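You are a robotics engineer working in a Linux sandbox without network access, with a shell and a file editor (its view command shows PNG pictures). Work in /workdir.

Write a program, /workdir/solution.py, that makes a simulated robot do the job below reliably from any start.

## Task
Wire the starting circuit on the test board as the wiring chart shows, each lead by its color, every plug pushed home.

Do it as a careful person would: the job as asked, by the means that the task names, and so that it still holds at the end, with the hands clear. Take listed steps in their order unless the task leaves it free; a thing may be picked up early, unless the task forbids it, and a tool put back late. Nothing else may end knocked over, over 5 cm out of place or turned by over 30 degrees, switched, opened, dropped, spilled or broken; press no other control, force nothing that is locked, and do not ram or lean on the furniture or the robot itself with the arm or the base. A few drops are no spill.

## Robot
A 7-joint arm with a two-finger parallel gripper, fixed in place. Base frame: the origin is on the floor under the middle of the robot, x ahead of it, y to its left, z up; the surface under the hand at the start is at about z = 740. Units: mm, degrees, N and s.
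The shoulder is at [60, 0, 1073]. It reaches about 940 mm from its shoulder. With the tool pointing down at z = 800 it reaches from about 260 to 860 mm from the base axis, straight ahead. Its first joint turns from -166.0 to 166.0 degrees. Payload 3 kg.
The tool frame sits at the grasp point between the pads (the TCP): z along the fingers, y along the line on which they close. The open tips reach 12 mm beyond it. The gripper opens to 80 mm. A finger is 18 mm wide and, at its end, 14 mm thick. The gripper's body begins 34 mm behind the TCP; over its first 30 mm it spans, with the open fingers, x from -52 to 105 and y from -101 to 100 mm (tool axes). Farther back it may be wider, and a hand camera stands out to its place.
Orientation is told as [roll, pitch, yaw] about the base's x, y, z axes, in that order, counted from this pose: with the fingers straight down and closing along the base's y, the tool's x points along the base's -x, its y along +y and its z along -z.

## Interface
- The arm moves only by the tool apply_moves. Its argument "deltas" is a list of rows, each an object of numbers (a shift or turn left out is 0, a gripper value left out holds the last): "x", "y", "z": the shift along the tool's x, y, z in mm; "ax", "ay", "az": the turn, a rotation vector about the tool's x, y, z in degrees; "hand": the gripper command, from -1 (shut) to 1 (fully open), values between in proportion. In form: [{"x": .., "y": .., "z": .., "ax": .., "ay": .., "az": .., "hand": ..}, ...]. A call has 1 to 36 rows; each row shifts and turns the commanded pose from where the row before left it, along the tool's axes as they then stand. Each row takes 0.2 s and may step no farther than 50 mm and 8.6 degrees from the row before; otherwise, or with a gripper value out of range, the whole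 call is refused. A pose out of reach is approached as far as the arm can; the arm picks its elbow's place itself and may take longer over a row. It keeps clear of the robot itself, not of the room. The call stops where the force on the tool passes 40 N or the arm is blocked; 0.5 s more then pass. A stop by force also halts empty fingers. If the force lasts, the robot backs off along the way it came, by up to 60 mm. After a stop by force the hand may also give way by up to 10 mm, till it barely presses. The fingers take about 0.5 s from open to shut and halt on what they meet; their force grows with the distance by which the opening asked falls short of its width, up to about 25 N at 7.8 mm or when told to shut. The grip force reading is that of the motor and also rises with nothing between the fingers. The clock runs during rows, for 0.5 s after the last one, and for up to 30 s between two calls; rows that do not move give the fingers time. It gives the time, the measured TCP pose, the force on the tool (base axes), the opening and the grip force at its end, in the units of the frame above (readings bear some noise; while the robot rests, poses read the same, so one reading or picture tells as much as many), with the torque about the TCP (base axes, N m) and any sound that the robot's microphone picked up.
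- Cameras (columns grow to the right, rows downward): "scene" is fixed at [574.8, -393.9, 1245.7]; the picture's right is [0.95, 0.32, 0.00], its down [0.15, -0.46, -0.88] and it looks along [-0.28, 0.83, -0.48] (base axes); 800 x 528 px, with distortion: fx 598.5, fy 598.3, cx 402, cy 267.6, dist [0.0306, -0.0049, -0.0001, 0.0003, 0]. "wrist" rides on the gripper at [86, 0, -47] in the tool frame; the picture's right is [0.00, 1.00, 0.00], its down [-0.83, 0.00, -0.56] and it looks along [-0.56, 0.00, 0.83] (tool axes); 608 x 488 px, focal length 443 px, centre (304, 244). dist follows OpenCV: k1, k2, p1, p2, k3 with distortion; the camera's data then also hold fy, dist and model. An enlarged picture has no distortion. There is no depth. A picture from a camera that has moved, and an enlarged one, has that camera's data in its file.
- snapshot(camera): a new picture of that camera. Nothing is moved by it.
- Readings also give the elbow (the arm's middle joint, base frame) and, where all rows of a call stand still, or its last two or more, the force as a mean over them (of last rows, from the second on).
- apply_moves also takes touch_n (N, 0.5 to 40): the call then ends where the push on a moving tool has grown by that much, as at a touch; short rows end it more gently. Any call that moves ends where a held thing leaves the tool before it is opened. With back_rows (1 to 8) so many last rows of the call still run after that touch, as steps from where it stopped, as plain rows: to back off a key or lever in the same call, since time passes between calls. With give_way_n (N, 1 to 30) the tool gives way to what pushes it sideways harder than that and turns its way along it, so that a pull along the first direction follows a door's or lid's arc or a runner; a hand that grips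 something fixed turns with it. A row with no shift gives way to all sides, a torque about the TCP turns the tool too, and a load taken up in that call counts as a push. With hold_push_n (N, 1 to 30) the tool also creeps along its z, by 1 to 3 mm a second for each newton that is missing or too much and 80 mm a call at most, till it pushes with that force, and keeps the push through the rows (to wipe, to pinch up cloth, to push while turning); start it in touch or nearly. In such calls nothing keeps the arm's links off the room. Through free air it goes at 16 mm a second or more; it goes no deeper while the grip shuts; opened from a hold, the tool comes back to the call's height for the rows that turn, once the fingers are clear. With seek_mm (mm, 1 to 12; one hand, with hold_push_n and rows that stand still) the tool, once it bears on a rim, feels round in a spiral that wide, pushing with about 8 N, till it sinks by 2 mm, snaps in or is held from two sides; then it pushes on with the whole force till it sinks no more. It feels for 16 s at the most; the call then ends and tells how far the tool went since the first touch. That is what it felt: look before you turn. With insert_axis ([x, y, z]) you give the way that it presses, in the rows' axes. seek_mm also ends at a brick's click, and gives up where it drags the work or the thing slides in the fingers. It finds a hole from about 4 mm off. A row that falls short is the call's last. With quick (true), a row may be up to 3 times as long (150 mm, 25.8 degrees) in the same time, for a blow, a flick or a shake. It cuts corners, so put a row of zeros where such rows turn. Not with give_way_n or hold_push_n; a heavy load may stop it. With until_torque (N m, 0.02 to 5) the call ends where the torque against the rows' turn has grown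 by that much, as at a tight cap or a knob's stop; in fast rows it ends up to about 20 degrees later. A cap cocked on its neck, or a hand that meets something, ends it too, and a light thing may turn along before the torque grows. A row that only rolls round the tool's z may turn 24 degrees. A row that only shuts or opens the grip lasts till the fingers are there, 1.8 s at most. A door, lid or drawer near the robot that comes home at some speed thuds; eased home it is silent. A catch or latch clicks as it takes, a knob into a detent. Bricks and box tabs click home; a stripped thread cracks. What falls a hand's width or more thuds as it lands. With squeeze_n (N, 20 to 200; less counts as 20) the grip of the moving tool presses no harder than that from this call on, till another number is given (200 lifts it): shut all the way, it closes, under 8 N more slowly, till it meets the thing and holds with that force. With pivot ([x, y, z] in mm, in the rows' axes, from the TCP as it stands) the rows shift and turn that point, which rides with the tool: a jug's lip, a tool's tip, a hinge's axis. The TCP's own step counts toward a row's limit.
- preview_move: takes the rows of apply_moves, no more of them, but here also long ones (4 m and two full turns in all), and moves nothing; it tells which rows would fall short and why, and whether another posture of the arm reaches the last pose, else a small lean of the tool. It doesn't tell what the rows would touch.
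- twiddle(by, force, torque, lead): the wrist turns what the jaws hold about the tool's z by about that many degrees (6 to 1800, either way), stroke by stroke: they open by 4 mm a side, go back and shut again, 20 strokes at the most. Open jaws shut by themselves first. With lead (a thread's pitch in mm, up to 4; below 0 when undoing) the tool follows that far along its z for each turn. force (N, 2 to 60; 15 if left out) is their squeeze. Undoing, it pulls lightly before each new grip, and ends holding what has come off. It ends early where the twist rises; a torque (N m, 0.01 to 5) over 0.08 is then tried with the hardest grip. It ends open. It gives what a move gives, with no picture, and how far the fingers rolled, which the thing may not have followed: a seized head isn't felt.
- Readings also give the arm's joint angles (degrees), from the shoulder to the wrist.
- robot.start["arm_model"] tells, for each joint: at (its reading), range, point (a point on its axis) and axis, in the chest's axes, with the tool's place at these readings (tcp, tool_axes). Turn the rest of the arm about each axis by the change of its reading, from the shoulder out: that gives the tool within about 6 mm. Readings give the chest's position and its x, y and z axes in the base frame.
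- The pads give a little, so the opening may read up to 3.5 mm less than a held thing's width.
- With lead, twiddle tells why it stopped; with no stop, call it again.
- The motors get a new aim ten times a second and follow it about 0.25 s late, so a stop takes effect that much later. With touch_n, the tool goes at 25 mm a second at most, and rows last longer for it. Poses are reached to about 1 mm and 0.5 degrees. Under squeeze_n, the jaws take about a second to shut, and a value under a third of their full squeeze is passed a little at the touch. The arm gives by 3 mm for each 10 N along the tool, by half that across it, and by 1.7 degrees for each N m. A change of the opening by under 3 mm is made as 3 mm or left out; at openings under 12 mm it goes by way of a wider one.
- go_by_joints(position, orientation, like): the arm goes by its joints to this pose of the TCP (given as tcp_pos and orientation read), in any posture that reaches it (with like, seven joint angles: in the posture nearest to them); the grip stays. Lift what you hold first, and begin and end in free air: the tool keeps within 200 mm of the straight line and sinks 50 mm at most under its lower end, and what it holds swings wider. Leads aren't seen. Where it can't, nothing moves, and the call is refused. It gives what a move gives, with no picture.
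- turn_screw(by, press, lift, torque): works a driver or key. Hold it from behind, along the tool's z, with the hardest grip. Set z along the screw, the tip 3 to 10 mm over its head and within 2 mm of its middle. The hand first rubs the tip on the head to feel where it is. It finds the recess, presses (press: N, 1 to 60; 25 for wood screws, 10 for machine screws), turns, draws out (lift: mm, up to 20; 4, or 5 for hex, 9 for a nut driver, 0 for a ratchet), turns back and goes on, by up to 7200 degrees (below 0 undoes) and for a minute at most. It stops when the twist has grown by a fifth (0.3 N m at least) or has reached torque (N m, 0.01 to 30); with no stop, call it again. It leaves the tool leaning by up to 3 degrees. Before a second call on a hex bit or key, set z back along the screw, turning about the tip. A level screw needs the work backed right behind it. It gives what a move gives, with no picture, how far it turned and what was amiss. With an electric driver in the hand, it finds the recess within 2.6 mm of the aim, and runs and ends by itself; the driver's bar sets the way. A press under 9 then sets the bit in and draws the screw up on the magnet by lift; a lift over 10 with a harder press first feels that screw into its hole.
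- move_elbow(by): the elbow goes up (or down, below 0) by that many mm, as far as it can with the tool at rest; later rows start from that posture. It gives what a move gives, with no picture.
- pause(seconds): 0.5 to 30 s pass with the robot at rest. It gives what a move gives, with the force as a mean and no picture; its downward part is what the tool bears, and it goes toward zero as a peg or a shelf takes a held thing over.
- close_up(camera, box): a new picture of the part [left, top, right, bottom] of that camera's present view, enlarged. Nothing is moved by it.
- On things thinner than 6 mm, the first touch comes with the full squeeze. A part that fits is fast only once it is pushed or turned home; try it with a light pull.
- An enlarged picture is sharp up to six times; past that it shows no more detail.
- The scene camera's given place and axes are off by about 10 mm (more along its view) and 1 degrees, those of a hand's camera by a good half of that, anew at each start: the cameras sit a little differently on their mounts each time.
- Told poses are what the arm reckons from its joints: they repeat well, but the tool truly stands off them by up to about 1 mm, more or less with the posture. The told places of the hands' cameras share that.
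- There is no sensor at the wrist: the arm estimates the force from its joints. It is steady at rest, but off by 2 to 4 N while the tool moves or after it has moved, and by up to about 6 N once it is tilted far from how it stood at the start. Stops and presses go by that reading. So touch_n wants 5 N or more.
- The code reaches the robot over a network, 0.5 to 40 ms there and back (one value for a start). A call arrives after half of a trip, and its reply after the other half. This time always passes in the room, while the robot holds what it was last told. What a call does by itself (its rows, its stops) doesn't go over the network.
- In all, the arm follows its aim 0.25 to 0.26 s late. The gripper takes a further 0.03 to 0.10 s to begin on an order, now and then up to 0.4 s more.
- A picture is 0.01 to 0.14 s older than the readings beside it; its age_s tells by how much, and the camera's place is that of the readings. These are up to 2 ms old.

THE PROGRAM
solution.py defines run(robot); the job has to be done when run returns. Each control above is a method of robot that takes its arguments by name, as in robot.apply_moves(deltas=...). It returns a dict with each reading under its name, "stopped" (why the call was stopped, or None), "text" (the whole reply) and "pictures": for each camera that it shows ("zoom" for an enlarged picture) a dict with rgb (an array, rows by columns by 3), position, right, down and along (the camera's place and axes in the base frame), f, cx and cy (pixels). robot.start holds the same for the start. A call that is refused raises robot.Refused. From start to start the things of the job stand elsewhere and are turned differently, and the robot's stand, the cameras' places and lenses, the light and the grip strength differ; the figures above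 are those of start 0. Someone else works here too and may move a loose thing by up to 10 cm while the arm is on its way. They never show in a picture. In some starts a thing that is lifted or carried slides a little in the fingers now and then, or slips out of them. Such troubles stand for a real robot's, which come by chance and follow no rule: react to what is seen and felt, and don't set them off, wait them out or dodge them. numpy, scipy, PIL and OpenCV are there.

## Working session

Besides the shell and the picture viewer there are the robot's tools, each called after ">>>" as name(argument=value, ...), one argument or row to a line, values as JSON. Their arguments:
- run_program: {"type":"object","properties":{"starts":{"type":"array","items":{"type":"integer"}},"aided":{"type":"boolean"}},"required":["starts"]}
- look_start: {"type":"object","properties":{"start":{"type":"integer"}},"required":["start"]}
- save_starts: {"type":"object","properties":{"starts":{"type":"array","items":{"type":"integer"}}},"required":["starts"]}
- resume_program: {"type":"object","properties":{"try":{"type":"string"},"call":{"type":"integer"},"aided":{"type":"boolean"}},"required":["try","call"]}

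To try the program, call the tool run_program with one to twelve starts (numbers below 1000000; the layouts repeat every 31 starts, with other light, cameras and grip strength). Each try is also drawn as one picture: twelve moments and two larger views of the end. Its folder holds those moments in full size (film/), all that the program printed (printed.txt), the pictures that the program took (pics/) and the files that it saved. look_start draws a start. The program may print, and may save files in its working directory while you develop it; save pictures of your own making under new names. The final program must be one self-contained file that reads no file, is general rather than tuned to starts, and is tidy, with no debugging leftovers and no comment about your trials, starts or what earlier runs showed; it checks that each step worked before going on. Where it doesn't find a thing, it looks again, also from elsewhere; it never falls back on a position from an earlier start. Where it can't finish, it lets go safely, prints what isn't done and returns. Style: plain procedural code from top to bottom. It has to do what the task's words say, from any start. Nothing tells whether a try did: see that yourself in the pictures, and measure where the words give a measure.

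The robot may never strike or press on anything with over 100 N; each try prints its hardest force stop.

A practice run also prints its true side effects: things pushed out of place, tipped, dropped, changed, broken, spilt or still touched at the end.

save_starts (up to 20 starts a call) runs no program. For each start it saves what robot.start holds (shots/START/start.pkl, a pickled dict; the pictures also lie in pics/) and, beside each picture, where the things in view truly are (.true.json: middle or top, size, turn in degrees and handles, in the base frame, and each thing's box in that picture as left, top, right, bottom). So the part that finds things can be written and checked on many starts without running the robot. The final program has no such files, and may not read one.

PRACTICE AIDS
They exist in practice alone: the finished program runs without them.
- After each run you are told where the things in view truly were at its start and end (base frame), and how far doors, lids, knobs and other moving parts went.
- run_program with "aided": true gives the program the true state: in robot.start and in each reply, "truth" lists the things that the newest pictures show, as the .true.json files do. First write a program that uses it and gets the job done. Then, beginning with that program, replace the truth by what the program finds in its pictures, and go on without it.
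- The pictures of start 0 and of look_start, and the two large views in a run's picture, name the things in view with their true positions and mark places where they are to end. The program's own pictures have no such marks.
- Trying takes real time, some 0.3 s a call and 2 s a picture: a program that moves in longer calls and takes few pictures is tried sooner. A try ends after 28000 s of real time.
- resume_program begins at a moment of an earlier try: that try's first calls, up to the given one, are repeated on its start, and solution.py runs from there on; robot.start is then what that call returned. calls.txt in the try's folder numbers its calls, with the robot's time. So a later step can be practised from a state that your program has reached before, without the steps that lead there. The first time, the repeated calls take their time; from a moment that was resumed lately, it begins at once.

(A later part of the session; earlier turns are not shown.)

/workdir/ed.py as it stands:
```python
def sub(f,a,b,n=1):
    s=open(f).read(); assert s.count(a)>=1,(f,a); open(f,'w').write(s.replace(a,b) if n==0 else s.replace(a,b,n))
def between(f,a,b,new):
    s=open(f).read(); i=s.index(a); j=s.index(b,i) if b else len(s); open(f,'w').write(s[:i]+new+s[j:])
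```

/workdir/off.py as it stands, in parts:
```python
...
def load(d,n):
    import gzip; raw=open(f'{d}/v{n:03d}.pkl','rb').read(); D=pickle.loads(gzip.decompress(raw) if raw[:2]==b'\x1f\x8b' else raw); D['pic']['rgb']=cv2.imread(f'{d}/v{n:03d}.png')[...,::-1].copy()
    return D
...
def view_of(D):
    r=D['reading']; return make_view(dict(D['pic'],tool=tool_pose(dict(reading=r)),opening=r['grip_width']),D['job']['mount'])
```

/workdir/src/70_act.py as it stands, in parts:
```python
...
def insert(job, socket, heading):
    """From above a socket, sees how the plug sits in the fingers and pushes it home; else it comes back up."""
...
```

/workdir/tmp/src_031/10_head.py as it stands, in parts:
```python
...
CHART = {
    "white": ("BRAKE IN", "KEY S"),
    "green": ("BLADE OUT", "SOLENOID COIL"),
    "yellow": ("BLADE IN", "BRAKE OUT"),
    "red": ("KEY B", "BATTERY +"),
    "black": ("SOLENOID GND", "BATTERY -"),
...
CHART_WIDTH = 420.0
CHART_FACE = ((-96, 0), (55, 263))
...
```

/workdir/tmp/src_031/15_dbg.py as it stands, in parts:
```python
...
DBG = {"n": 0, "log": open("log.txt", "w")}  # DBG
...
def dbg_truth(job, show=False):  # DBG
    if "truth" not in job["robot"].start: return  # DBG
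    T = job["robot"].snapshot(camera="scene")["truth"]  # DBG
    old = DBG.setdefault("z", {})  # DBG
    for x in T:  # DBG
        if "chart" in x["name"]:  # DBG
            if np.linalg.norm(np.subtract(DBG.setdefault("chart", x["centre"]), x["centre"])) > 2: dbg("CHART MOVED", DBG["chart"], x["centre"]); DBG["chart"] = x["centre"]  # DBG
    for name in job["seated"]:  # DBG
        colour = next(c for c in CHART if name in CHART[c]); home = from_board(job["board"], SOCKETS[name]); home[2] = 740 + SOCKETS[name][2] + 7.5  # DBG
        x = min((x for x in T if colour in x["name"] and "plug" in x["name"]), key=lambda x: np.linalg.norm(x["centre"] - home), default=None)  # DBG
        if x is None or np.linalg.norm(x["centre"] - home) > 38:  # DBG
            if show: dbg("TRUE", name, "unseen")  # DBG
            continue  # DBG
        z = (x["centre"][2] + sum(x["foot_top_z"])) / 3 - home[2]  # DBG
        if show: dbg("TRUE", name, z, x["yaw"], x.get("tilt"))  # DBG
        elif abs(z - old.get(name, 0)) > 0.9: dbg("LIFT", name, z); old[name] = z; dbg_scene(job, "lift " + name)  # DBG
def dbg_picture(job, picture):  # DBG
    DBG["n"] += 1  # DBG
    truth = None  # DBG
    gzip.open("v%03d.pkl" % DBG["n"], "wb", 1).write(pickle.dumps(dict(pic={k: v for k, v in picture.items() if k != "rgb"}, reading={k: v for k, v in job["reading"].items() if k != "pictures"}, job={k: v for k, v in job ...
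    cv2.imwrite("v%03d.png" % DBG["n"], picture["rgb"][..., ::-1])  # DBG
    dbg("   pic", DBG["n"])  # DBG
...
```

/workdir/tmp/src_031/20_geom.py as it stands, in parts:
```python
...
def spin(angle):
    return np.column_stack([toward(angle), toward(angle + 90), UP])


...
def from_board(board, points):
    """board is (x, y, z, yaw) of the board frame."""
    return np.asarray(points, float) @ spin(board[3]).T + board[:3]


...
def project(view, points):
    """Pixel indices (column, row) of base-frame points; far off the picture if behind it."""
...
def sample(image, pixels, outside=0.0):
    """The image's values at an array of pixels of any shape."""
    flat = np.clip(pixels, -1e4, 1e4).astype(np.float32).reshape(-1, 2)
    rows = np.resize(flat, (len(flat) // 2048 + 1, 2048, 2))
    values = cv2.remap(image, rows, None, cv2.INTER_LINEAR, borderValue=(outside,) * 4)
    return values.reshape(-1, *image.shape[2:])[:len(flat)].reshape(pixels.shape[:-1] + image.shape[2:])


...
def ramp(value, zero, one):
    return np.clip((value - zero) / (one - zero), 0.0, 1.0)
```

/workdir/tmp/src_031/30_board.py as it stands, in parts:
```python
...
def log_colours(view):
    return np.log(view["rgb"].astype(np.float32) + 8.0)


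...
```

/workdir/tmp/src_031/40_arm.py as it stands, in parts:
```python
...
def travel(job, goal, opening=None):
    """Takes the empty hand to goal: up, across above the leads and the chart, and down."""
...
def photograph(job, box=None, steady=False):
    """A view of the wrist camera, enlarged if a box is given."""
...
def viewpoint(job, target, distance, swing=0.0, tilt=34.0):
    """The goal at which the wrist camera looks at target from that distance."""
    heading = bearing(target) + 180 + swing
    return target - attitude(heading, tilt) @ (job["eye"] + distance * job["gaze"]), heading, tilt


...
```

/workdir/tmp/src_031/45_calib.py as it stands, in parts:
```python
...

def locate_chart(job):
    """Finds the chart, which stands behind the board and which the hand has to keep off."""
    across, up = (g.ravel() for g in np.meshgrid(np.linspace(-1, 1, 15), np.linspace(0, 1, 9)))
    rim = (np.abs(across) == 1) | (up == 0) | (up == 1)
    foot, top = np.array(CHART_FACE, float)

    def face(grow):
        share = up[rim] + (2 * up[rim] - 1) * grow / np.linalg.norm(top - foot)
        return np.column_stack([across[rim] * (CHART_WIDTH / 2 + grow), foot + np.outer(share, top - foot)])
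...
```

```bash
cd /workdir && cat src/70_act.py
```

```text
# ---------------------------------------------------------------- taking and laying down

def holding(job):
    return 8.5 < job["reading"]["grip_width"] < 17.5


def settle(job, goal):
    """Moves to goal and takes out what is left of the arm's error."""
    arrived = move(job, goal, step=10)
    for _ in range(2):
        if arrived and np.linalg.norm(goal[0] - tool_pose(job)[0]) > 0.5:
            arrived = move(job, goal)
    return arrived


def two_views(job, pose, opening):
    """Views from a place beside pose and from pose, where the hand then is; None if it cannot get there."""
    sides = [(pose[0] + side * toward(pose[1] + 90) + 20 * UP, *pose[1:]) for side in (-55, 55)]
    if not travel(job, max(sides, key=lambda side: min(room_at(job, fixed_solids(job), *side, opening))), opening=opening):
        return None
    first = photograph(job)
    return [first, photograph(job)] if move(job, pose) else None


def look_closely(job, colour, plug, pose, opening):
    """Measures a plug from close by; None if it no longer lies there."""
    views = two_views(job, pose, opening)
    if views is None:
        return None
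    near = [seen for seen in find_plugs(job, views[1], bench_maps(job, views[1]), colour, plug, 30)
            if np.linalg.norm(seen[:3] - plug[:3]) < 14 and abs(wrap(seen[3] - plug[3])) < 20]
    if not near:
        dbg("take: not seen")  # DBG
        return None
    score, fitted = fit_plug(views, near[0])
    dbg("   close", score, to_board(job["board"], fitted[:3]), wrap(fitted[3] - job["board"][3]), "rise", fitted[4])  # DBG
    if "truth" in job["robot"].start:  # DBG
        T = min((x for x in job["robot"].snapshot(camera="wrist")["truth"] if "plug" in x["name"]), key=lambda x: np.linalg.norm(x["centre"] - fitted[:3]))  # DBG
        dbg("   true ", (T["centre"] - fitted[:3]) @ spin(fitted[3]), T["centre"][2], T.get("tilt"), T.get("foot_top_z"))  # DBG
    fitted[4] *= abs(fitted[4]) > 3
    resting = job["board"][2] + 6 - 0.21 * min(fitted[4], 0)
    fitted[2] = max(resting, fitted[2] - 1)
    return fitted if score > 0.35 else near[0]


def take(job, colour, plug, grip=PLUGGING):
    """Grips a plug; gives the grasp, or None."""
    found = look_closely(job, colour, plug, look_pose(grasp_of(job, plug, grip)), 26)
    if found is not None:
        grasp = grasp_of(job, found, grip)
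        if move(job, raised(grasp, 22)) and move(job, raised(grasp, 5), step=6) and settle(job, grasp):
            set_grip(job, 0)
            if holding(job):
                job["loose"][colour] = [other for other in job["loose"][colour] if np.linalg.norm(other[:3] - plug[:3]) > 8]
                return grasp
        dbg("take: missed", job["reading"]["grip_width"])  # DBG
        set_grip(job, 26)
        shift(job, 40 * UP)
    job["missed"].append((plug[:3], grip))
    return None


def take_cable(job, colour):
    """Grips a lead by a clear stretch of its cable; gives the grip, or None."""
    for (rough, grip), _ in zip(cable_grasps(job, colour), range(4)):
        job["missed"].append((rough[:3], grip))
        views = two_views(job, look_pose(grasp_of(job, rough, grip)), 26)
        score, stretch = fit_cable(job, views, colour, rough) if views else (0.0, None)
        dbg("cable", score, stretch, grip)  # DBG
        if score > 0.4:
            grasp = raised(grasp_of(job, stretch, grip), -4)
            if move(job, raised(grasp, 22), opening=14) and move(job, grasp, step=5) and 1.5 < set_grip(job, 0) < 24:
                return squared(grip)
            set_grip(job, 26)
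            shift(job, 40 * UP)
    return None


def put_down(job, place):
    """Lowers the held plug to place, or until it bears, and lets go."""
    if move(job, raised(place, 12), step=15):
        move(job, raised(place, 0.5), step=3, touch_n=8)
    set_grip(job, 24)
    shift(job, 50 * UP, step=15)


def shift_plug(job, colour, plug, grip, spot):
    """Lays a plug at another spot of the bench."""
    job["tried"].append(spot[:3])
    start, place = take(job, colour, plug, grip), grasp_of(job, spot, squared(grip))
    if start is not None:
        line = to_board(job["board"], np.linspace(start[0], place[0], 30))
        height = 130 if inside(PLATE, line, 45).any() else 35
        move(job, raised(start, height), raised(place, height), step=20)
        put_down(job, place)
        job["loose"][colour].append(spot)


def hang(job):
    """Lifts the held plug till its whole lead hangs clear."""
    position, heading, tilt = tool_state(job)
    swing = swing_of(position, heading, tilt)
    top = np.append(position[:2], job["board"][2] + HANG) - 0.8 * tilt * toward(heading)
    top[:2] *= min(1.0, 620 / np.linalg.norm(top[:2]))
    return move(job, (position + 50 * UP, heading, tilt), swung(top - (HANG - 250) * UP, swing, 0.2 * tilt), swung(top, swing, 0), step=25)


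def lay_lead(job, hover, lane):
    """Lands the hanging plug in a lane and goes on to above hover."""
    low = headed_like(hover, np.append(hover[0][:2], job["board"][2] + 185), -10)
    return carry(job, landing_pose(job, hover, lane)) and move(job, low, raised(hover, 45), step=15)


def arch(job, grasp, socket, hover, veer):
    """Goals from a grasp to above hover.  The plug rises far out, turned by veer about the socket of its lead,
    so that the cable is lifted rather than dragged under the board's fittings; then it passes high over that socket."""
    anchor = from_board(job["board"], SOCKETS[socket])
    root, out = anchor + 40 * UP, toward(bearing(grasp[0] - anchor) + veer)
    radius, swing = TETHER - 35, swing_of(*grasp)
    far = anchor * [1, 1, 0] + np.clip(np.linalg.norm((grasp[0] - anchor)[:2]), 215, 260) * out + job["board"][2] * UP
    rising = [swung(far + 70 * UP, swing, 40), swung(far + 190 * UP, swing, 28)]
    top = np.append(hover[0][:2], root[2] + np.sqrt(radius ** 2 - np.linalg.norm((hover[0] - anchor)[:2]) ** 2))
    return [raised(grasp, 30), *[goal for goal in rising if min(room_at(job, fixed_solids(job), *goal, 12)) > 4],
            swung(root + (radius + 20) * 0.707 * (out + UP), swing, 15), swung(root + radius * UP, swing, 0), headed_like(hover, top, 0)]


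def carry_over(job, grasp, socket, hover):
    """Carries a lead's second plug to above hover, and tries to one side and the other if the cable catches.

    Gives the way that it took, or None with the plug back above the grasp.
    """
    for veer in (0, -35, 35):
        way = arch(job, grasp, socket, hover, veer)
        if move(job, *way[:-1], step=22, touch_n=14):
            return way if move(job, way[-1], step=22) else None
        dbg("snag", veer)  # DBG
        dbg_scene(job, "snag")  # DBG
        below = [goal for goal in way[1:-1] if goal[0][2] < tool_pose(job)[0][2] - 10]
        if not holding(job) or not move(job, *below[::-1], way[0], step=22):
            break
    return None


# ---------------------------------------------------------------- plugging in

IN_HAND = [244, 278, 404, 438]


def push(job, home, rim):
    """Pushes the pin down, and once it is in the hole rocks the plug upright wherever it jams.

    Ends with the load taken off: (snapped, depth reached).
    """
    def depth():
        return home[0][2] + PIN - tool_pose(job)[0][2]

    job["heard"], asked, goal = "", depth(), rim + 4
    side, sides, sway = (tool_pose(job)[0] - home[0]) @ toward(home[1]), [0.5, 3.0, -2.0, 5.0, -4.0, 0.5], 0.0
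    for count in range(12):
        done = shift(job, (asked - goal) * UP + sway * toward(home[1]), step=2)
        asked, sway = goal if done else depth(), 0.0
        jammed = asked - depth() > 3
        dbg("   step", (tool_pose(job)[0] - home[0]) @ toward(home[1]), depth(), asked)  # DBG
        if "snap" in job["heard"] or not done or depth() > PIN + 4 or depth() < rim + (2.3 if count else 0.6) or jammed and not sides:
            break
        if jammed and count:
            sway = sides.pop(0) - side
            side += sway
        goal = rim + 6 if depth() < rim + 2.3 else depth() + 5.5 + 0.2 * count
    reached = depth()
    dbg("probe", (tool_pose(job)[0] - home[0]) @ spin(tool_state(job)[1]), "asked", asked, job["heard"], job["reading"]["force"])  # DBG
    shift(job, max(0.0, asked - reached) * UP, step=3)
    return "snap" in job["heard"], reached


def push_further(job):
    """Pushes the held plug down until it stops, takes the load off and gives how far it sank."""
    start, asked, sunk = tool_pose(job)[0][2], 0.0, 0.0
    while asked - sunk < 5.5 and sunk < PIN and shift(job, (asked - sunk - 7.5) * UP, step=1.5):
        asked, sunk = sunk + 7.5, start - tool_pose(job)[0][2]
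    shift(job, max(0.0, asked - sunk) * UP, step=3)
    dbg("further", sunk, job["heard"])  # DBG
    return sunk


def wiggle(job, socket):
    """Frees a pin that has wedged in its hole: pushes on it while the hand leans to and fro about it."""
    start = tool_pose(job)[0][2]
    if shift(job, -6.5 * UP, step=2):
        position, axes = tool_pose(job)
        pin = axes.T @ (from_board(job["board"], SOCKETS[socket]) - 5 * UP - position)
        if send(job, [{"ay": turn} for turn in (-2, -2, 0, 2, 2, 2, 2, 0, -2, -2)], pivot=pin.tolist()):
            shift(job, max(0.0, 6.5 - start + tool_pose(job)[0][2]) * UP, step=3)
    dbg("regrip", start - tool_pose(job)[0][2])  # DBG


def push_home(job, socket, heading, hold):
    """Feels for the hole, each miss ruling out the places near it, and pushes the plug in until it snaps."""
    home, misses = seat_pose(job, socket, heading, hold), []
    along, across = np.meshgrid(np.arange(-12, 9.1, 0.25), np.arange(-3.5, 3.6, 0.25))
    holes = home[0] + along[..., None] * toward(heading) + across[..., None] * toward(heading + 90)
    belief = np.exp(-0.5 * ((along + 0.6 + 0.45 * hold[3]) / 1.6) ** 2) + 0.2 * np.exp(-0.5 * ((along + 0.9 + 0.2 * hold[3]) / 3.6) ** 2)
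    belief *= np.exp(-0.5 * (across / 0.6) ** 2)
    for _ in range(8):
        aim = holes.reshape(-1, 3)[cv2.GaussianBlur(belief, (0, 0), 3.5).argmax()]
        if not settle(job, (aim + (PIN + 2.5) * UP, *home[1:])) or not holding(job):
            return False
        snapped, depth = push(job, home, min(misses, default=0.3 + 0.005 * hold[3] ** 2))
        if not snapped and depth > 7:
            wiggle(job, socket)
        if holding(job) and (snapped or depth > 7):
            push_further(job)
        if snapped or depth > 5:
            return "snap" in job["heard"]
        misses.append(depth)
        miss = np.linalg.norm((holes - tool_pose(job)[0])[..., :2], axis=2)
        belief = cv2.GaussianBlur(belief * (0.03 + ramp(miss, 1.0, 2.0)), (0, 0), 1.0)
        shift(job, max(1.0, depth + 2.5) * UP, step=5)
    return False


def insert(job, socket, heading):
    """From above a socket, sees how the plug sits in the fingers and pushes it home; else it comes back up."""
    hover = seat_pose(job, socket, heading, NOMINAL_HOLD, HOVER)
    high = fit_hold(photograph(job, IN_HAND))
    dbg("high", *high)  # DBG
    if move(job, hover, step=15) and holding(job):
        low = fit_hold(photograph(job, IN_HAND))
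        score, hold = high if high[0] > low[0] + 0.03 and low[0] < 0.94 else low
        dbg("hold", score, hold, "low", *low)  # DBG
        dbg_scene(job, "hover " + socket)  # DBG
        if score > 0.7 and hold[0] > 15.5 and push_home(job, socket, heading, hold):
            job["seated"][socket] = heading
            return True
    if holding(job):
        shift(job, (hover[0][2] - tool_pose(job)[0][2]) * UP, step=6)
    else:
        let_go(job)
    return False


def let_go(job):
    """Opens and draws the hand back, out from under the cable, before it rises.

    If a cable holds the hand back, the hand leans over forward so that the cable slides off it.
    """
    set_grip(job, 23)
    (position, heading, tilt), back = tool_state(job), -tool_pose(job)[1][:, 2]
    length = next((length for length in (125, 105, 85)
                   if min(room_at(job, [chart_solid(job["chart"])], position + length * back, heading, tilt, 23)) > 8), 60)
    swing, clear = swing_of(position, heading, tilt), (position + length * back, heading, tilt)
    for away, aside in ((80, 0), (60, 50), (60, -50), (20, 0)):
        top = headed_like(clear, np.append(clear[0][:2], max(clear[0][2], job["board"][2] + CRUISE + 30)), max(clear[2], -20))
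        if move(job, clear, top, step=12, touch_n=9) or not job["reading"]["stopped"]:
            break
        dbg("hooked", away, aside); dbg_scene(job, "hooked")  # DBG
        clear = swung(position + spin(heading) @ [away, aside, 60], swing, 45)
        move(job, (position + 50 * back, heading, tilt), clear, step=12)
        dbg_scene(job, "tipped")  # DBG
    if tool_pose(job)[0][2] < top[0][2] - 10:
        rise(job, top)


def lay_aside(job, colour, grip, near):
    """Lays the lead in the hand out straight on a free part of the bench."""
    job["loose"][colour] = []
    plan = plan_laying(job, colour, grip, near)
    dbg("aside", grip, plan and (to_board(job["board"], plan[1][:3]).round().tolist(), round(wrap(plan[1][3] - job["board"][3]))))  # DBG
    if plan is None:
        set_grip(job, 24)
        return
    landing, spot = plan
    job["tried"].append(spot[:3])
    job["loose"][colour], place = [spot], grasp_of(job, spot, grip)
    if hang(job) and carry(job, landing):
        move(job, raised(place, 80), step=18)
    put_down(job, raised(place, 2))


def clear_lead(job, colour, plugs):
    """Takes a loose lead in whatever way there is room for, and lays it where a plug can be taken for plugging in."""
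    plate = [board_solid(job["board"], PLATE)]
    for plug in sorted(plugs, key=lambda plug: -distance_to(plate, plug[None, :3])[0]):
        for grip in usable_grips(job, plug, MOVING, -1.0)[:1]:
            if take(job, colour, plug, grip):
                lay_aside(job, colour, squared(grip), plug[:3])
            return True
    grip = take_cable(job, colour)
    if grip:
        lay_aside(job, colour, grip, tool_pose(job)[0])
    return grip is not None


def seat_first(job, colour, plan):
    """Plugs in the held plug of a lead that is free at its other end, and leaves that end in its lane."""
    socket, heading, lane = plan
    dbg("plan", socket, heading - job["board"][3], lane - job["board"][3])  # DBG
    spot = lane_spot(job, socket, lane, LANE)
    job["loose"][colour], job["lane"] = [spot], lane
    if hang(job) and lay_lead(job, seat_pose(job, socket, heading, NOMINAL_HOLD, HOVER), lane) and insert(job, socket, heading):
        let_go(job)
    elif holding(job):
        job["balked"].append((socket, heading))
        lay_aside(job, colour, PLUGGING, spot[:3])


def seat_second(job, colour, plug, anchor):
    """Plugs in the free plug of a lead whose other plug is seated; if that fails, lays it back."""
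    socket = next(name for name in CHART[colour] if name != anchor)
    values = heading_values(job, socket, job["seated"])
    grasp = take(job, colour, plug) if values else None
    if grasp is None:
        return
    # The cable falls away from the hand, and is out of the way in front of the board.
    behind = 4 * toward(job["board"][3] + 90) + 2 * toward(job["board"][3] + bearing(np.subtract(SOCKETS[socket], SOCKETS[anchor])))
    heading, job["lane"] = max(values, key=lambda heading: values[heading] + behind @ toward(heading)), None
    dbg("plan", socket, heading - job["board"][3], values[heading])  # DBG
    hover = seat_pose(job, socket, heading, NOMINAL_HOLD, HOVER)
    way = carry_over(job, grasp, anchor, hover)
    if way:
        raise_elbow(job)
        if move(job, raised(hover, 45), step=22) and insert(job, socket, heading):
            let_go(job)
            dbg_scene(job, "done")  # DBG
        elif holding(job):
            job["balked"].append((socket, heading))
            move(job, raised(hover, 45), *way[::-1], step=22)
    if socket not in job["seated"] and holding(job):
        put_down(job, raised(grasp, 2))
        job["loose"][colour] = [plug]


def unplug(job, socket):
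    """Pulls a seated plug out, gripped as it was put in; True if the hand then holds it."""
    seat = seat_pose(job, socket, job["seated"][socket], NOMINAL_HOLD)
    behind = seat[0] - 60 * attitude(*seat[1:])[:, 2], *seat[1:]
    if travel(job, behind, opening=27) and move(job, seat, step=8):
        set_grip(job, 0)
        if holding(job) and shift(job, HOVER * UP, step=4) and holding(job):
            del job["seated"][socket]
            job["popped"] = False
            return True
    let_go(job)
    return False


def start_over(job, colour, socket):
    """Pulls a lead's only seated plug out and lays the lead anew."""
    dbg("unplug", socket)  # DBG
    if unplug(job, socket):
        job["failed"] += [] if job["lane"] is None else [(socket, job["lane"])]
        plan = plan_lead(job, colour)
        if plan:
            seat_first(job, colour, plan)
        else:
            lay_aside(job, colour, PLUGGING, tool_pose(job)[0])


def empty_sockets(job, colour):
    return [name for name in CHART[colour] if name not in job["seated"]]


def wire(job, colour):
    """Plugs in both ends of a lead; stops early if a plug is heard to pop out."""
    job["tried"], job["missed"], job["lane"], stalled = [], [], None, 0
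    for _ in range(12):
        empty = empty_sockets(job, colour)
        if not empty or job["popped"]:
            return
        anchor = next((name for name in CHART[colour] if name not in empty), None)
        goal = from_board(job["board"], SOCKETS[empty[0]])
        seen = sorted(survey(job, colour, len(empty)), key=lambda sight: sight[1] + 0.02 * np.linalg.norm(sight[0][:3] - goal))
        dbg("== wire", colour, empty, [round(way) for _, way in seen], "t", job["reading"]["t"])  # DBG
        ready = [plug for plug, blocked in seen if blocked < 15 and usable_grips(job, plug, [PLUGGING])]
        stalled = stalled + 1 if anchor else 0
        if anchor and ready and stalled < 6:
            seat_second(job, colour, ready[0], anchor)
        elif anchor:
            plan = plan_shift(job, seen[0][0], anchor) if seen and stalled < 4 else None
            dbg("shift", plan and (to_board(job["board"], seen[0][0][:3]).round().tolist(), round(wrap(seen[0][0][3] - job["board"][3])), plan[0], to_board(job["board"], plan[1][:3]).round().tolist(), round(wrap(plan[1][3] - job["board"][3]))))  # DBG
            if plan:
                shift_plug(job, colour, seen[0][0], *plan)
            else:
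                start_over(job, colour, anchor)
                stalled = 0
        elif ready:
            plan = plan_lead(job, colour)
            if plan is None:
                return
            if take(job, colour, ready[0]):
                seat_first(job, colour, plan)
        elif not clear_lead(job, colour, [plug for plug, _ in seen]):
            return
```

```bash
cd /workdir && cat src/80_check.py src/90_run.py t_chart.py off.py res.py
```

```text
# ---------------------------------------------------------------- checking the board

def socket_views(job):
    """For each socket that was filled, enlarged slanting views of it from several sides."""
    views = {name: [] for name in job["seated"]}
    for side in (-140, -90, -40, 30, 100):
        swing = wrap(job["board"][3] + side - bearing(job["board"]) - 180, 45)
        goals = (viewpoint(job, from_board(job["board"], [0, 0, 50]), 310, swing, tilt) for tilt in (-15, -8, 0))
        goal = next((goal for goal in goals if min(room_at(job, fixed_solids(job), *goal, 80)) > 8), None)
        if goal is None or not travel(job, goal, opening=80):
            continue
        whole = photograph(job)
        for name in views:
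            pixel = project(whole, from_board(job["board"], SOCKETS[name]) + 18 * UP)
            if np.all((pixel > [61, 49]) & (pixel < [547, 439])):
                views[name].append(photograph(job, [*(pixel - [60, 48]), *(pixel + [60, 48])], steady=True))
                dbg("   zoom", name, side, DBG["n"])  # DBG
    return views


def standing_outline(eye, foot, yaw):
    """Points on the ends of an upright plug's body and on its sides as eye sees them, and their outward directions."""
    axes, half, points, normals = spin(yaw), np.array([4.5, 4.5, BODY / 2 - 1.5]), [], []
    sight = (eye - foot - BODY / 2 * UP) @ axes
    for edge, one, other in ((0, 1, 2), (1, 2, 0), (2, 0, 1)):
        for side in (-1, 1):
            middle = np.zeros(3)
            middle[[one, other]] = side * np.sign(sight[[one, other]]) * [1, -1] * half[[one, other]]
            normal = np.cross(np.eye(3)[edge], sight)
            normal *= np.sign(normal @ middle) / np.linalg.norm(normal)
            points += [middle + 1.5 * normal + share * half[edge] * np.eye(3)[edge] for share in np.linspace(-1, 1, 10)]
            normals += [normal] * 10
    return foot + BODY / 2 * UP + np.array(points) @ axes.T, np.array(normals) @ axes.T


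def plug_height(job, socket, views):
    """How far the plug in a socket stands above home: (how sharply its outline shows there, height)."""
    foot = from_board(job["board"], SOCKETS[socket])
    images = [cv2.GaussianBlur(log_colours(view), (0, 0), 1.2) for view in views]

    def best_of(yaws, shifts):
        scores = np.zeros((len(yaws), len(shifts)))
        for view, image in zip(views, images):
            points, normals = np.moveaxis([standing_outline(view["eye"], foot, yaw) for yaw in yaws], 1, 0)
            inner, outer = (sample(image, project(view, (points + gap * normals)[:, None] + shifts[:, None])) for gap in (-0.35, 0.35))
            scores += np.sqrt(np.minimum(np.linalg.norm(inner - outer, axis=3) / 0.6, 1.0)).mean(2) / len(views)
        row, column = np.unravel_index(scores.argmax(), scores.shape)
        return scores.max(), yaws[row], shifts[column]

    near = [-0.5, 0, 0.5]
    _, yaw, offset = best_of(np.arange(0, 90, 8), np.array([(x, y, z) for x in near for y in near for z in np.arange(-2, 12, 0.5)]))
    near = np.arange(-0.6, 0.7, 0.2)
    score, _, offset = best_of(yaw + np.array([-4, 0, 4]), offset + [(x, y, z) for x in near for y in near for z in near])
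    return score, offset[2]


def press(job, socket):
    """Grips a seated plug from above and pushes it home; gives how far it sank, or None if there is no plug."""
    solids = fixed_solids(dict(job, seated=[name for name in job["seated"] if name != socket]))
    top = from_board(job["board"], SOCKETS[socket]) + (BODY + 1) * UP

    def value(goal):
        fingers, hand, margin = room_at(job, solids, *goal, 24)
        askew = abs(wrap(4 * (goal[1] - job["seated"][socket]))) / 4
        return min(2 * fingers, hand, margin - 3, 14) + 0.05 * min(hand, margin, 40) - 0.1 * askew

    goal, sunk = max(((top, job["board"][3] + turn, 0.0) for turn in range(0, 360, 10)), key=value), PIN
    dbg("from above", socket, goal[1] - job["board"][3], value(goal))  # DBG
    if travel(job, raised(goal, 120), opening=24) and move(job, raised(goal, 6), step=8) and settle(job, goal):
        set_grip(job, 0)
        sunk = push_further(job) if holding(job) else None
        dbg("pressed", socket, sunk, job["reading"]["grip_width"])  # DBG
    let_go(job)
    return sunk


def check_board(job):
    """Looks at every plug that was put in, presses those that stand high and strikes off those that are out.

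    Gives the sockets whose plugs it could not confirm to be home.
    """
    felt, doubtful = [], []
    for attempt in range(4):
        job["popped"] = False
        seen = {name: plug_height(job, name, views) if views else (0.0, 0.0) for name, views in socket_views(job).items()}
        level = np.clip(np.percentile([height for score, height in seen.values() if score > 0.65] or [0], 35), -0.2, 0.6)
        dbg_truth(job, True); dbg("check", level, {name: "%.2f %.1f" % (score, height - level) for name, (score, height) in seen.items()})  # DBG
        doubtful = [name for name, (score, height) in seen.items()
                    if (score < 0.65 or height - level > 1.0) and (name not in felt or height - level > 1.5 and score > 0.65)]
        if not doubtful or attempt == 3:
            break
        for name in doubtful:
            sunk = press(job, name)
            if sunk is None:
                del job["seated"][name]
            elif sunk < 1.5:
                felt.append(name)
    return doubtful

# ---------------------------------------------------------------- the job

def new_job(robot):
    start = robot.start
    job = {"robot": robot, "reading": start, "heard": "", "popped": False, "mount": np.zeros(6), "seated": {}, "failed": [], "balked": [], "missed": [], "tried": [],
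           "loose": {colour: [] for colour in CHART}, "top": np.zeros(MAP.shape[:2], bool),
           "map": {name: np.zeros(MAP.shape[:2], bool) for name in ("wood", *CHART)}}
    job["shoulder"] = np.add(start["chest position"], start["arm_model"]["point"][0])
    job["limits"] = np.array(start["arm_model"]["range"])
    position, axes = tool_pose(job)
    wrist = start["pictures"]["wrist"]
    job["eye"], job["gaze"] = axes.T @ (wrist["position"] - position), axes.T @ wrist["along"]
    return job


def wire_all(job):
    """Wires lead after lead and checks the board; gives the sockets whose plugs may not be home."""
    for station in from_board(job["board"], STATIONS[:3]):
        view = look_down(job, station, 450)
        if view is not None:
            chart_bench(job, view, bench_maps(job, view))
    failures, doubtful = dict.fromkeys(CHART, 0), None
    for _ in range(20):
        todo = [colour for colour in CHART if empty_sockets(job, colour) and failures[colour] < 3]
        if todo and not job["popped"]:
            colour, doubtful = min(todo, key=failures.get), None
            wire(job, colour)
            failures[colour] += bool(empty_sockets(job, colour)) and not job["popped"]
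        elif doubtful is None or job["popped"]:
            doubtful = check_board(job)
        else:
            break
    return list(job["seated"]) if doubtful is None else doubtful


def run(robot):
    job = new_job(robot)
    if not (locate_board(job) and locate_chart(job)):
        print("Nothing is wired: the board or the chart was not found.")
        return
    doubtful = wire_all(job)
    set_grip(job, 80)
    state = tool_state(job)
    rise(job, headed_like(state, np.append(state[0][:2], job["board"][2] + 340), 0.0))
    dbg_scene(job, "end")  # DBG
    empty = [name for name in SOCKETS if name not in job["seated"]]
    if empty or doubtful:
        print("Not done. Empty sockets:", ", ".join(empty) or "none", "- plugs that may not be home:", ", ".join(doubtful) or "none")
    else:
        print("All five leads are wired and every plug is home.")
from off import *
def chart_views(runs):
    for d in sorted(sum([glob.glob(f'runs/{r}_start*') for r in runs],[])):
        L=open(d+'/log.txt').read().split('\n')
        i=next(k for k,l in enumerate(L) if l.startswith('chart')); n=int([l for l in L[:i] if l.startswith('   pic')][-1].split()[1])
        yield d,view_of(load(d,n)),load(d,n+1)['job']
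if __name__=='__main__':
    ims=[]
    foot,top=np.array(CHART_FACE,float); Ln=np.linalg.norm(top-foot); print(Ln)
    a,s=np.meshgrid(np.arange(-220,221,0.5),np.arange(315,-10,-0.5))
    for d,view,job in chart_views(['031','027']):
        pts=np.concatenate([a[...,None],foot+s[...,None]/Ln*(top-foot)],-1)
        ims.append(sample(view['rgb'],project(view,from_board(job['chart'],pts)))[...,::-1])
    mean=np.mean(ims,0).astype(np.uint8)
    montage([mean,ims[2]],2,'tmp/m1.png',w=882)
from tools import *
from truth import *
import time
for f in sorted(glob.glob('src/*.py')):
    if 'dbg' not in f: exec(open(f).read())
import os
def dbg(*a): os.environ.get("V") and print(*[np.round(x, 2).tolist() if isinstance(x, (np.ndarray, float, np.floating)) else x for x in a])
def load(d,n):
    import gzip; raw=open(f'{d}/v{n:03d}.pkl','rb').read(); D=pickle.loads(gzip.decompress(raw) if raw[:2]==b'\x1f\x8b' else raw); D['pic']['rgb']=cv2.imread(f'{d}/v{n:03d}.png')[...,::-1].copy()
    return D
def count(d): return len(glob.glob(d+'/v*.pkl'))
def view_of(D):
    r=D['reading']; return make_view(dict(D['pic'],tool=tool_pose(dict(reading=r)),opening=r['grip_width']),D['job']['mount'])
# res.py RUN : one line per start from the log
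import glob,sys,re,collections
for d in sorted(glob.glob(f'runs/{sys.argv[1]}_start*'),key=lambda d:int(d.split('start')[1])):
    L=open(d+'/log.txt').read(); out=[]; seen=''
    for l in L.split('\n'):
        if l.startswith('== wire'): out.append(' '+l.split()[2][0].upper()+('0' if "] [] t" in l else ''))
        elif l.startswith('probe'): out.append('!' if 'snap' in l else '.' if float(re.findall(r'-?\d+\.\d+',l)[2])>9 else 'j')
        elif l.startswith('shift'): out.append('N' if 'None' in l else 's')
        elif l.startswith('aside'): out.append('A' if 'None' not in l else '[noplace]')
        elif l.startswith('LIFT') and 'from above' not in seen: out.append('{'+l[5:].replace('SOLENOID ','')+'}')
        elif l.startswith('CHART'): out.append('[CHART]')
        elif l.startswith('from above'): seen='from above'
        elif l.startswith('hooked'): out.append('[hook]')
        elif l.startswith('snag'): out.append('[snag]')
        elif l.startswith('check'): out.append(' C')
        elif l.startswith('pressed'): out.append('('+l[8:].strip().replace('SOLENOID ','').rsplit(' ',1)[0]+')')
        elif l.startswith('regrip'): out.append('r')
        elif l.startswith('further') and 'from above' not in seen: out.append('+%.0f'%float(l.split()[1]) if 'snap' in l else '+no')
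        elif l.startswith('unplug'): out.append('U')
        elif l.startswith('cable'): out.append('c')
        elif l.startswith('take: not'): out.append('?')
        elif l.startswith('take: miss'): out.append('m')
        elif l.startswith('hold') and float(l.split()[1])<=0.7: out.append('h')
        elif l.startswith('   mv'):
            if ' pop' in l: out.append('[pop]')
            if 'thud' in l: out.append('[thud]')
            m=re.search(r'(stopped|fell|left).*',l)
            if m: out.append('['+('F' if 'force' in m[0] else 'lost' if 'leav' in m[0] or 'left' in m[0] or 'held' in m[0] else m[0][:40])+']')
    print(d.split('start')[1].rjust(3),''.join(out),open(d+'/printed.txt').read().strip()[-80:].replace('All five leads are wired and every plug is home.','OK'))
```

```bash
cd /workdir && PYTHONPATH=. python t_chart.py && ls runs | sed 's/_start.*//' | sort | uniq -c | tail -20
```

```text
Traceback (most recent call last):
  File "/workdir/t_chart.py", line 1, in <module>
    from off import *
  File "/workdir/off.py", line 1, in <module>
    from tools import *
  File "/workdir/tools.py", line 1, in <module>
    import cv2, numpy as np, pickle, json, glob, sys
ModuleNotFoundError: No module named 'cv2'
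```

View /workdir/tmp/m1.png

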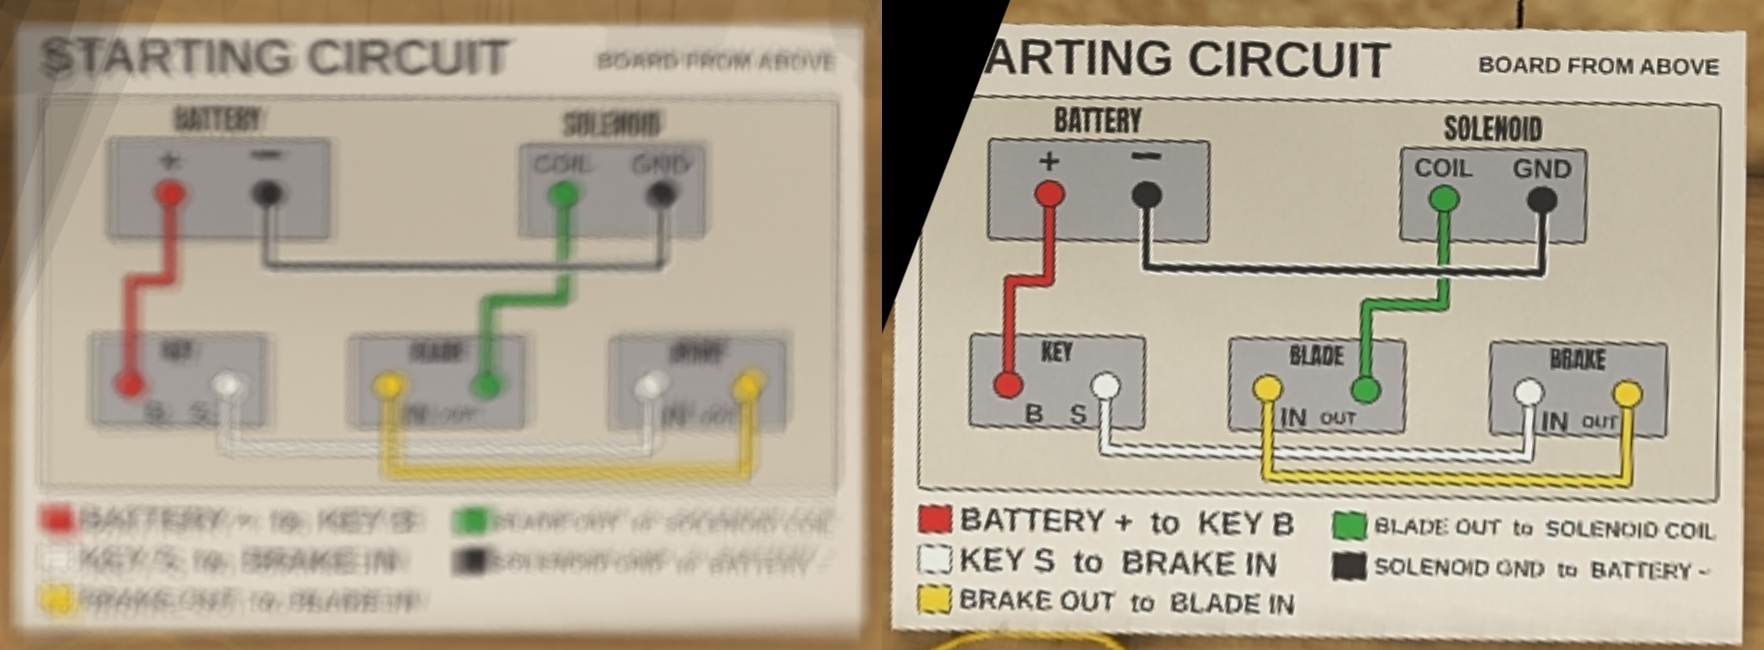

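```bash
cd /workdir && cp -r src tmp/src_037 && cat ed.py && cat > tmp/e1.py <<'EOF'
import sys; sys.path.insert(0,'.')
from ed import *
between('src/10_head.py','# The circuit as the chart gives it','PLATE = ','''# The board: socket mouths, in the order of wiring, and solid parts as (u0, u1, v0, v1, top).
SOCKETS = {
    "BRAKE IN": (91, -45, 43.5), "KEY S": (-91, -45, 43.5),
    "BLADE OUT": (21, -45, 43.5), "SOLENOID COIL": (54, 45, 49.5),
    "BLADE IN": (-21, -45, 43.5), "BRAKE OUT": (133, -45, 43.5),
    "KEY B": (-133, -45, 43.5), "BATTERY +": (-116, 45, 65.5),
    "SOLENOID GND": (96, 45, 49.5), "BATTERY -": (-74, 45, 65.5),
}
''')
EOF
python tmp/e1.py; sed -n 10,45p src/10_head.py; grep -n "CHART\b" src/*.py | grep -v "^src/15" | cut -c1-170
```

```text
def sub(f,a,b,n=1):
    s=open(f).read(); assert s.count(a)>=1,(f,a); open(f,'w').write(s.replace(a,b) if n==0 else s.replace(a,b,n))
def between(f,a,b,new):
    s=open(f).read(); i=s.index(a); j=s.index(b,i) if b else len(s); open(f,'w').write(s[:i]+new+s[j:])
"""
from contextlib import suppress

import cv2
import numpy as np
from scipy.optimize import least_squares, minimize
from scipy.spatial.transform import Rotation

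# The board: socket mouths, in the order of wiring, and solid parts as (u0, u1, v0, v1, top).
SOCKETS = {
    "BRAKE IN": (91, -45, 43.5), "KEY S": (-91, -45, 43.5),
    "BLADE OUT": (21, -45, 43.5), "SOLENOID COIL": (54, 45, 49.5),
    "BLADE IN": (-21, -45, 43.5), "BRAKE OUT": (133, -45, 43.5),
    "KEY B": (-133, -45, 43.5), "BATTERY +": (-116, 45, 65.5),
    "SOLENOID GND": (96, 45, 49.5), "BATTERY -": (-74, 45, 65.5),
}
PLATE = (-170, 170, -90, 90, 12)
DARK_BLOCKS = [(-142, -47, 23, 70, 64), (36, 115, 25, 68, 48), (-37, 37, -64, -21, 42)]
GREY_BLOCKS = [(-149, -75, -64, -21, 42), (75, 149, -64, -21, 42)]
FITTINGS = [(115, 149, 28, 63, 47), (149, 162, 33, 58, 35), (-122, -102, -93, -64, 38),
            (-13, 13, -86, -64, 40), (103, 121, -85, -64, 36)]
BENCH_Z = 740.0

# The chart's face: its width, and (v, z) of its foot and top in its own frame.
CHART_WIDTH = 420.0
CHART_FACE = ((-96, 0), (55, 263))

BODY, PIN = 26.0, 14.0  # lengths of a plug's body and pin

LANE = 255.0  # how far from the first socket a lead's free plug is laid
HANG = 440.0  # height of the TCP over the bench at which a lead hangs clear
TETHER = 275.0  # how far a plug may go from the other one once that is seated

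LEAN = 49.0  # tilt at which a plug is taken for plugging in
PLUGGING = (0, LEAN)  # a grip is the hand's turn from the pin's heading, and its tilt
MOVING = [(turn + skew, tilt) for skew, tilt in ((0, 0), (0, 22), (-18, 0), (18, 0), (0, -20), (0, 36), (-18, 22), (18, 22))
src/50_plugs.py:115:    others = np.maximum.reduce([maps[name] for name in CHART if name != colour and {name, colour} != {"black", "white"}])
src/50_plugs.py:130:    found = {colour: find_plugs(job, view, maps, colour, middle, 360) for colour in CHART}
src/60_plan.py:105:    others = np.maximum.reduce([job["map"][colour] for colour in CHART if socket not in CHART[colour]])
src/60_plan.py:215:    for first, second in (CHART[colour], CHART[colour][::-1]):
src/70_act.py:310:    socket = next(name for name in CHART[colour] if name != anchor)
src/70_act.py:361:    return [name for name in CHART[colour] if name not in job["seated"]]
src/70_act.py:371:        anchor = next((name for name in CHART[colour] if name not in empty), None)
src/90_run.py:7:           "loose": {colour: [] for colour in CHART}, "top": np.zeros(MAP.shape[:2], bool),
src/90_run.py:8:           "map": {name: np.zeros(MAP.shape[:2], bool) for name in ("wood", *CHART)}}
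src/90_run.py:23:    failures, doubtful = dict.fromkeys(CHART, 0), None
src/90_run.py:25:        todo = [colour for colour in CHART if empty_sockets(job, colour) and failures[colour] < 3]
```

```bash
cd /workdir && cat > tmp/e1.py <<'EOF'
import sys; sys.path.insert(0,'.')
from ed import *
sub('src/10_head.py','from scipy.optimize import least_squares, minimize','from scipy.optimize import least_squares, linear_sum_assignment')
sub('src/10_head.py','''CHART_FACE = ((-96, 0), (55, 263))
''','''CHART_FACE = ((-96, 0), (55, 263))
# The leads' colours as the chart prints them: the logs of red, green and blue over those of its grey boxes.
COLOURS = {"white": (0.35, 0.35, 0.35), "black": (-1.0, -1.0, -1.0), "red": (0.25, -0.95, -1.0),
           "green": (-0.8, 0.0, -0.85), "yellow": (0.35, 0.2, -0.9)}
''')
sub('src/50_plugs.py','for name in CHART if','for name in COLOURS if')
sub('src/50_plugs.py','for colour in CHART}','for colour in COLOURS}')
sub('src/60_plan.py','for colour in CHART if socket not in CHART[colour]]','for colour, ends in job["circuit"].items() if socket not in ends]')
sub('src/60_plan.py','in (CHART[colour], CHART[colour][::-1])','in (job["circuit"][colour], job["circuit"][colour][::-1])')
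sub('src/70_act.py','CHART[colour]','job["circuit"][colour]',0)
sub('src/90_run.py','for colour in CHART}','for colour in COLOURS}')
sub('src/90_run.py','("wood", *CHART)','("wood", *COLOURS)')
sub('src/90_run.py','dict.fromkeys(CHART, 0)','dict.fromkeys(COLOURS, 0)')
sub('src/90_run.py','for colour in CHART if','for colour in job["circuit"] if')
sub('src/15_dbg.py','next(c for c in CHART if name in CHART[c])','next(c for c in COLOURS if name in job["circuit"][c])')
sub('src/15_dbg.py','"chart", "seated",','"chart", "circuit", "seated",')
between('src/45_calib.py','def locate_chart(job):',None,'''def on_chart(across, up):
    """Points of the chart's face in its own frame, by their distances across it and up from its foot."""
    foot, top = np.array(CHART_FACE, float)
    return np.concatenate([across[..., None], foot + up[..., None] * (top - foot) / np.linalg.norm(top - foot)], -1)


def search_chart(view, board):
    """Best match of the chart's outline behind the board: (score, chart)."""
    across, up = (g.ravel() for g in np.meshgrid(np.linspace(-1, 1, 15), np.linspace(-1, 1, 9)))
    rim, half = np.maximum(np.abs(across), np.abs(up)) == 1, np.linalg.norm(np.subtract(*CHART_FACE)) / 2
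    outlines = [on_chart(across[rim] * (CHART_WIDTH / 2 + grow), half + up[rim] * (half + grow)) for grow in (-6, 6)]
    logs = log_colours(view)
    warmth = logs[..., 0] - logs[..., 2]
    paper = ramp(warmth - np.percentile(warmth, 75), -0.25, -0.45) * ramp(logs.mean(2) - np.median(logs), -0.3, 0.0)
    paper = cv2.GaussianBlur(paper.astype(np.float32), (0, 0), 2.0)
    feet = from_board(board, [(u, v, 0) for u in range(-200, 201, 8) for v in range(200, 421, 6)])
    matches = []
    for yaw in board[3] + np.arange(-30, 31, 2):
        inner, outer = (sample(paper, project(view, feet[:, None] + outline @ spin(yaw).T), np.nan) for outline in outlines)
        scores = np.nan_to_num(inner - outer).mean(1)
        matches.append((scores.max(), np.append(feet[scores.argmax()], yaw)))
    return max(matches, key=lambda match: match[0])


def read_chart(view, chart):
    """The two sockets of each colour, from the dots on the chart's plan of the board; None if a dot is unclear."""
    logs, inks, misfits = log_colours(view), np.repeat(list(COLOURS.values()), 2, axis=0), []
    across, up = np.meshgrid(np.arange(-16, 17.0), np.arange(-16, 17.0))
    for u, v, _ in SOCKETS.values():
        patch = sample(logs, project(view, from_board(chart, on_chart(1.16 * u + across, 170 + 1.06 * v + up))))
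        tones = (cv2.blur(patch, (7, 7)) - np.median(patch, axis=(0, 1)))[6:-6, 6:-6].reshape(-1, 1, 3)
        misfits.append(np.linalg.norm(tones - inks, axis=2).min(0) / np.linalg.norm(inks, axis=1))
    sockets, chosen = linear_sum_assignment(misfits)
    dbg("dots", np.array(misfits)[sockets, chosen])  # DBG
    circuit = {}
    for name, ink in zip(SOCKETS, chosen):
        circuit.setdefault(list(COLOURS)[ink // 2], []).append(name)
    return circuit if np.array(misfits)[sockets, chosen].max() < 0.6 else None


def locate_chart(job):
    """Finds and reads the chart, which stands behind the board and which the hand has to keep off."""
    for u, distance in ((30, 560), (-60, 560), (120, 560), (-130, 600), (0, 640)):
        if travel(job, viewpoint(job, from_board(job["board"], [u, 270, 90]), distance, 0, 2)):
            view = photograph(job)
            score, chart = search_chart(view, job["board"])
            dbg("chart", score, chart)  # DBG
            circuit = read_chart(view, chart) if score > 0.3 else None
            if circuit:
                job["chart"], job["circuit"] = chart, circuit
                return True
    return False

''')
EOF
python tmp/e1.py; cat > t_chart2.py <<'EOF'
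from off import *
REF={"white": ["BRAKE IN", "KEY S"],"green": ["BLADE OUT", "SOLENOID COIL"],"yellow": ["BLADE IN", "BRAKE OUT"],"red": ["KEY B", "BATTERY +"],"black": ["SOLENOID GND", "BATTERY -"]}
done=set(); tones={c:[] for c in REF}
for d in sorted(glob.glob('runs/*_start*'),reverse=True):
    k=d.split('start')[1]
    if k in done or not os.path.exists(d+'/log.txt'): continue
    L=open(d+'/log.txt').read().split('\n')
    I=[i for i,l in enumerate(L) if l.startswith('chart')]
    if not I: continue
    try:
        n=int([l for l in L[:I[0]] if l.startswith('   pic')][-1].split()[1]); D=load(d,n); view=view_of(D)
    except Exception as e: continue
    done.add(k)
    out=[]
    def dbg(*a): out.append(a)
    score,chart=search_chart(view,D['job']['board'])
    c=read_chart(view,chart)
    print(d[5:], '%.2f'%score, L[I[0]][6:10], c==REF and list(c)==list(REF), out[0][1].round(2))
EOF
python t_chart2.py
```

```text
Traceback (most recent call last):
  File "/workdir/t_chart2.py", line 18, in <module>
    print(d[5:], '%.2f'%score, L[I[0]][6:10], c==REF and list(c)==list(REF), out[0][1].round(2))
                                                                             ~~~^^^
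IndexError: list index out of range
```

```bash
cd /workdir && sed -i 's/^    def dbg(\*a): out.append(a)/    import off; off.dbg=lambda *a: out.append(a)/' t_chart2.py && python t_chart2.py
```

```text
031_start50 0.73 0.73 True [0.05 0.07 0.1  0.11 0.13 0.12 0.06 0.06 0.   0.  ]
031_start30 0.86 0.86 True [0.07 0.07 0.1  0.1  0.18 0.18 0.06 0.05 0.01 0.01]
031_start29 0.83 0.82 True [0.05 0.05 0.1  0.11 0.2  0.17 0.06 0.05 0.01 0.01]
031_start28 0.72 0.72 True [0.06 0.07 0.09 0.1  0.21 0.16 0.07 0.07 0.01 0.01]
031_start27 0.82 0.81 True [0.43 0.43 0.09 0.1  0.2  0.19 0.1  0.07 0.01 0.01]
031_start26 0.85 0.85 True [0.08 0.08 0.11 0.1  0.14 0.13 0.06 0.06 0.01 0.01]
031_start23 0.86 0.86 True [0.05 0.04 0.09 0.09 0.15 0.14 0.06 0.06 0.02 0.01]
031_start22 0.82 0.81 True [0.04 0.04 0.1  0.1  0.17 0.17 0.06 0.05 0.01 0.01]
027_start6 0.79 0.79 True [0.04 0.04 0.09 0.11 0.27 0.28 0.07 0.07 0.02 0.01]
027_start21 0.87 0.87 True [0.06 0.07 0.1  0.1  0.23 0.21 0.07 0.06 0.01 0.01]
027_start20 0.85 0.85 True [0.06 0.06 0.1  0.1  0.2  0.23 0.05 0.06 0.01 0.01]
027_start19 0.73 0.73 True [0.11 0.17 0.09 0.1  0.07 0.06 0.07 0.07 0.01 0.02]
027_start18 0.92 0.92 True [0.17 0.2  0.08 0.09 0.14 0.12 0.06 0.05 0.01 0.01]
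027_start15 0.78 0.77 True [0.06 0.06 0.09 0.1  0.14 0.13 0.05 0.05 0.   0.01]
025_start8 0.82 0.81 True [0.06 0.09 0.09 0.09 0.15 0.12 0.07 0.06 0.01 0.01]
025_start17 0.89 0.88 True [0.09 0.05 0.09 0.1  0.14 0.15 0.04 0.05 0.01 0.01]
025_start16 0.77 0.76 True [0.08 0.07 0.09 0.1  0.17 0.15 0.06 0.05 0.01 0.01]
025_start14 0.87 0.87 True [0.03 0.04 0.1  0.1  0.1  0.15 0.05 0.04 0.01 0.01]
025_start11 0.84 0.83 True [0.04 0.04 0.1  0.1  0.11 0.1  0.06 0.06 0.01 0.01]
025_start10 0.92 0.92 True [0.08 0.06 0.09 0.1  0.17 0.18 0.06 0.06 0.01 0.01]
024_start9 0.70 0.69 True [0.06 0.06 0.1  0.11 0.2  0.16 0.06 0.07 0.01 0.01]
024_start13 0.79 0.79 True [0.07 0.06 0.1  0.11 0.19 0.16 0.05 0.04 0.02 0.01]
024_start12 0.84 0.83 True [0.06 0.04 0.09 0.11 0.2  0.18 0.06 0.07 0.01 0.01]
021_start7 0.85 0.85 True [0.11 0.05 0.09 0.1  0.33 0.33 0.05 0.06 0.01 0.01]
021_start5 0.87 0.87 True [0.06 0.05 0.1  0.1  0.32 0.32 0.06 0.06 0.01 0.01]
021_start4 0.80 0.80 True [0.05 0.05 0.09 0.1  0.13 0.17 0.05 0.05 0.01 0.02]
020_start3 0.77 0.76 True [0.08 0.08 0.1  0.1  0.13 0.11 0.06 0.05 0.   0.01]
020_start2 0.88 0.87 True [0.06 0.06 0.1  0.11 0.12 0.14 0.05 0.05 0.01 0.01]
019_start0 0.91 0.91 True [0.08 0.08 0.1  0.11 0.22 0.2  0.07 0.05 0.01 0.01]
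012_start25 0.89 0.88 True [0.07 0.07 0.1  0.1  0.06 0.1  0.03 0.03 0.01 0.01]
012_start24 0.87 0.87 True [0.18 0.07 0.09 0.1  0.22 0.24 0.05 0.06 0.01 0.01]
012_start1 0.94 0.93 True [0.06 0.05 0.1  0.1  0.15 0.18 0.06 0.06 0.01 0.01]
```

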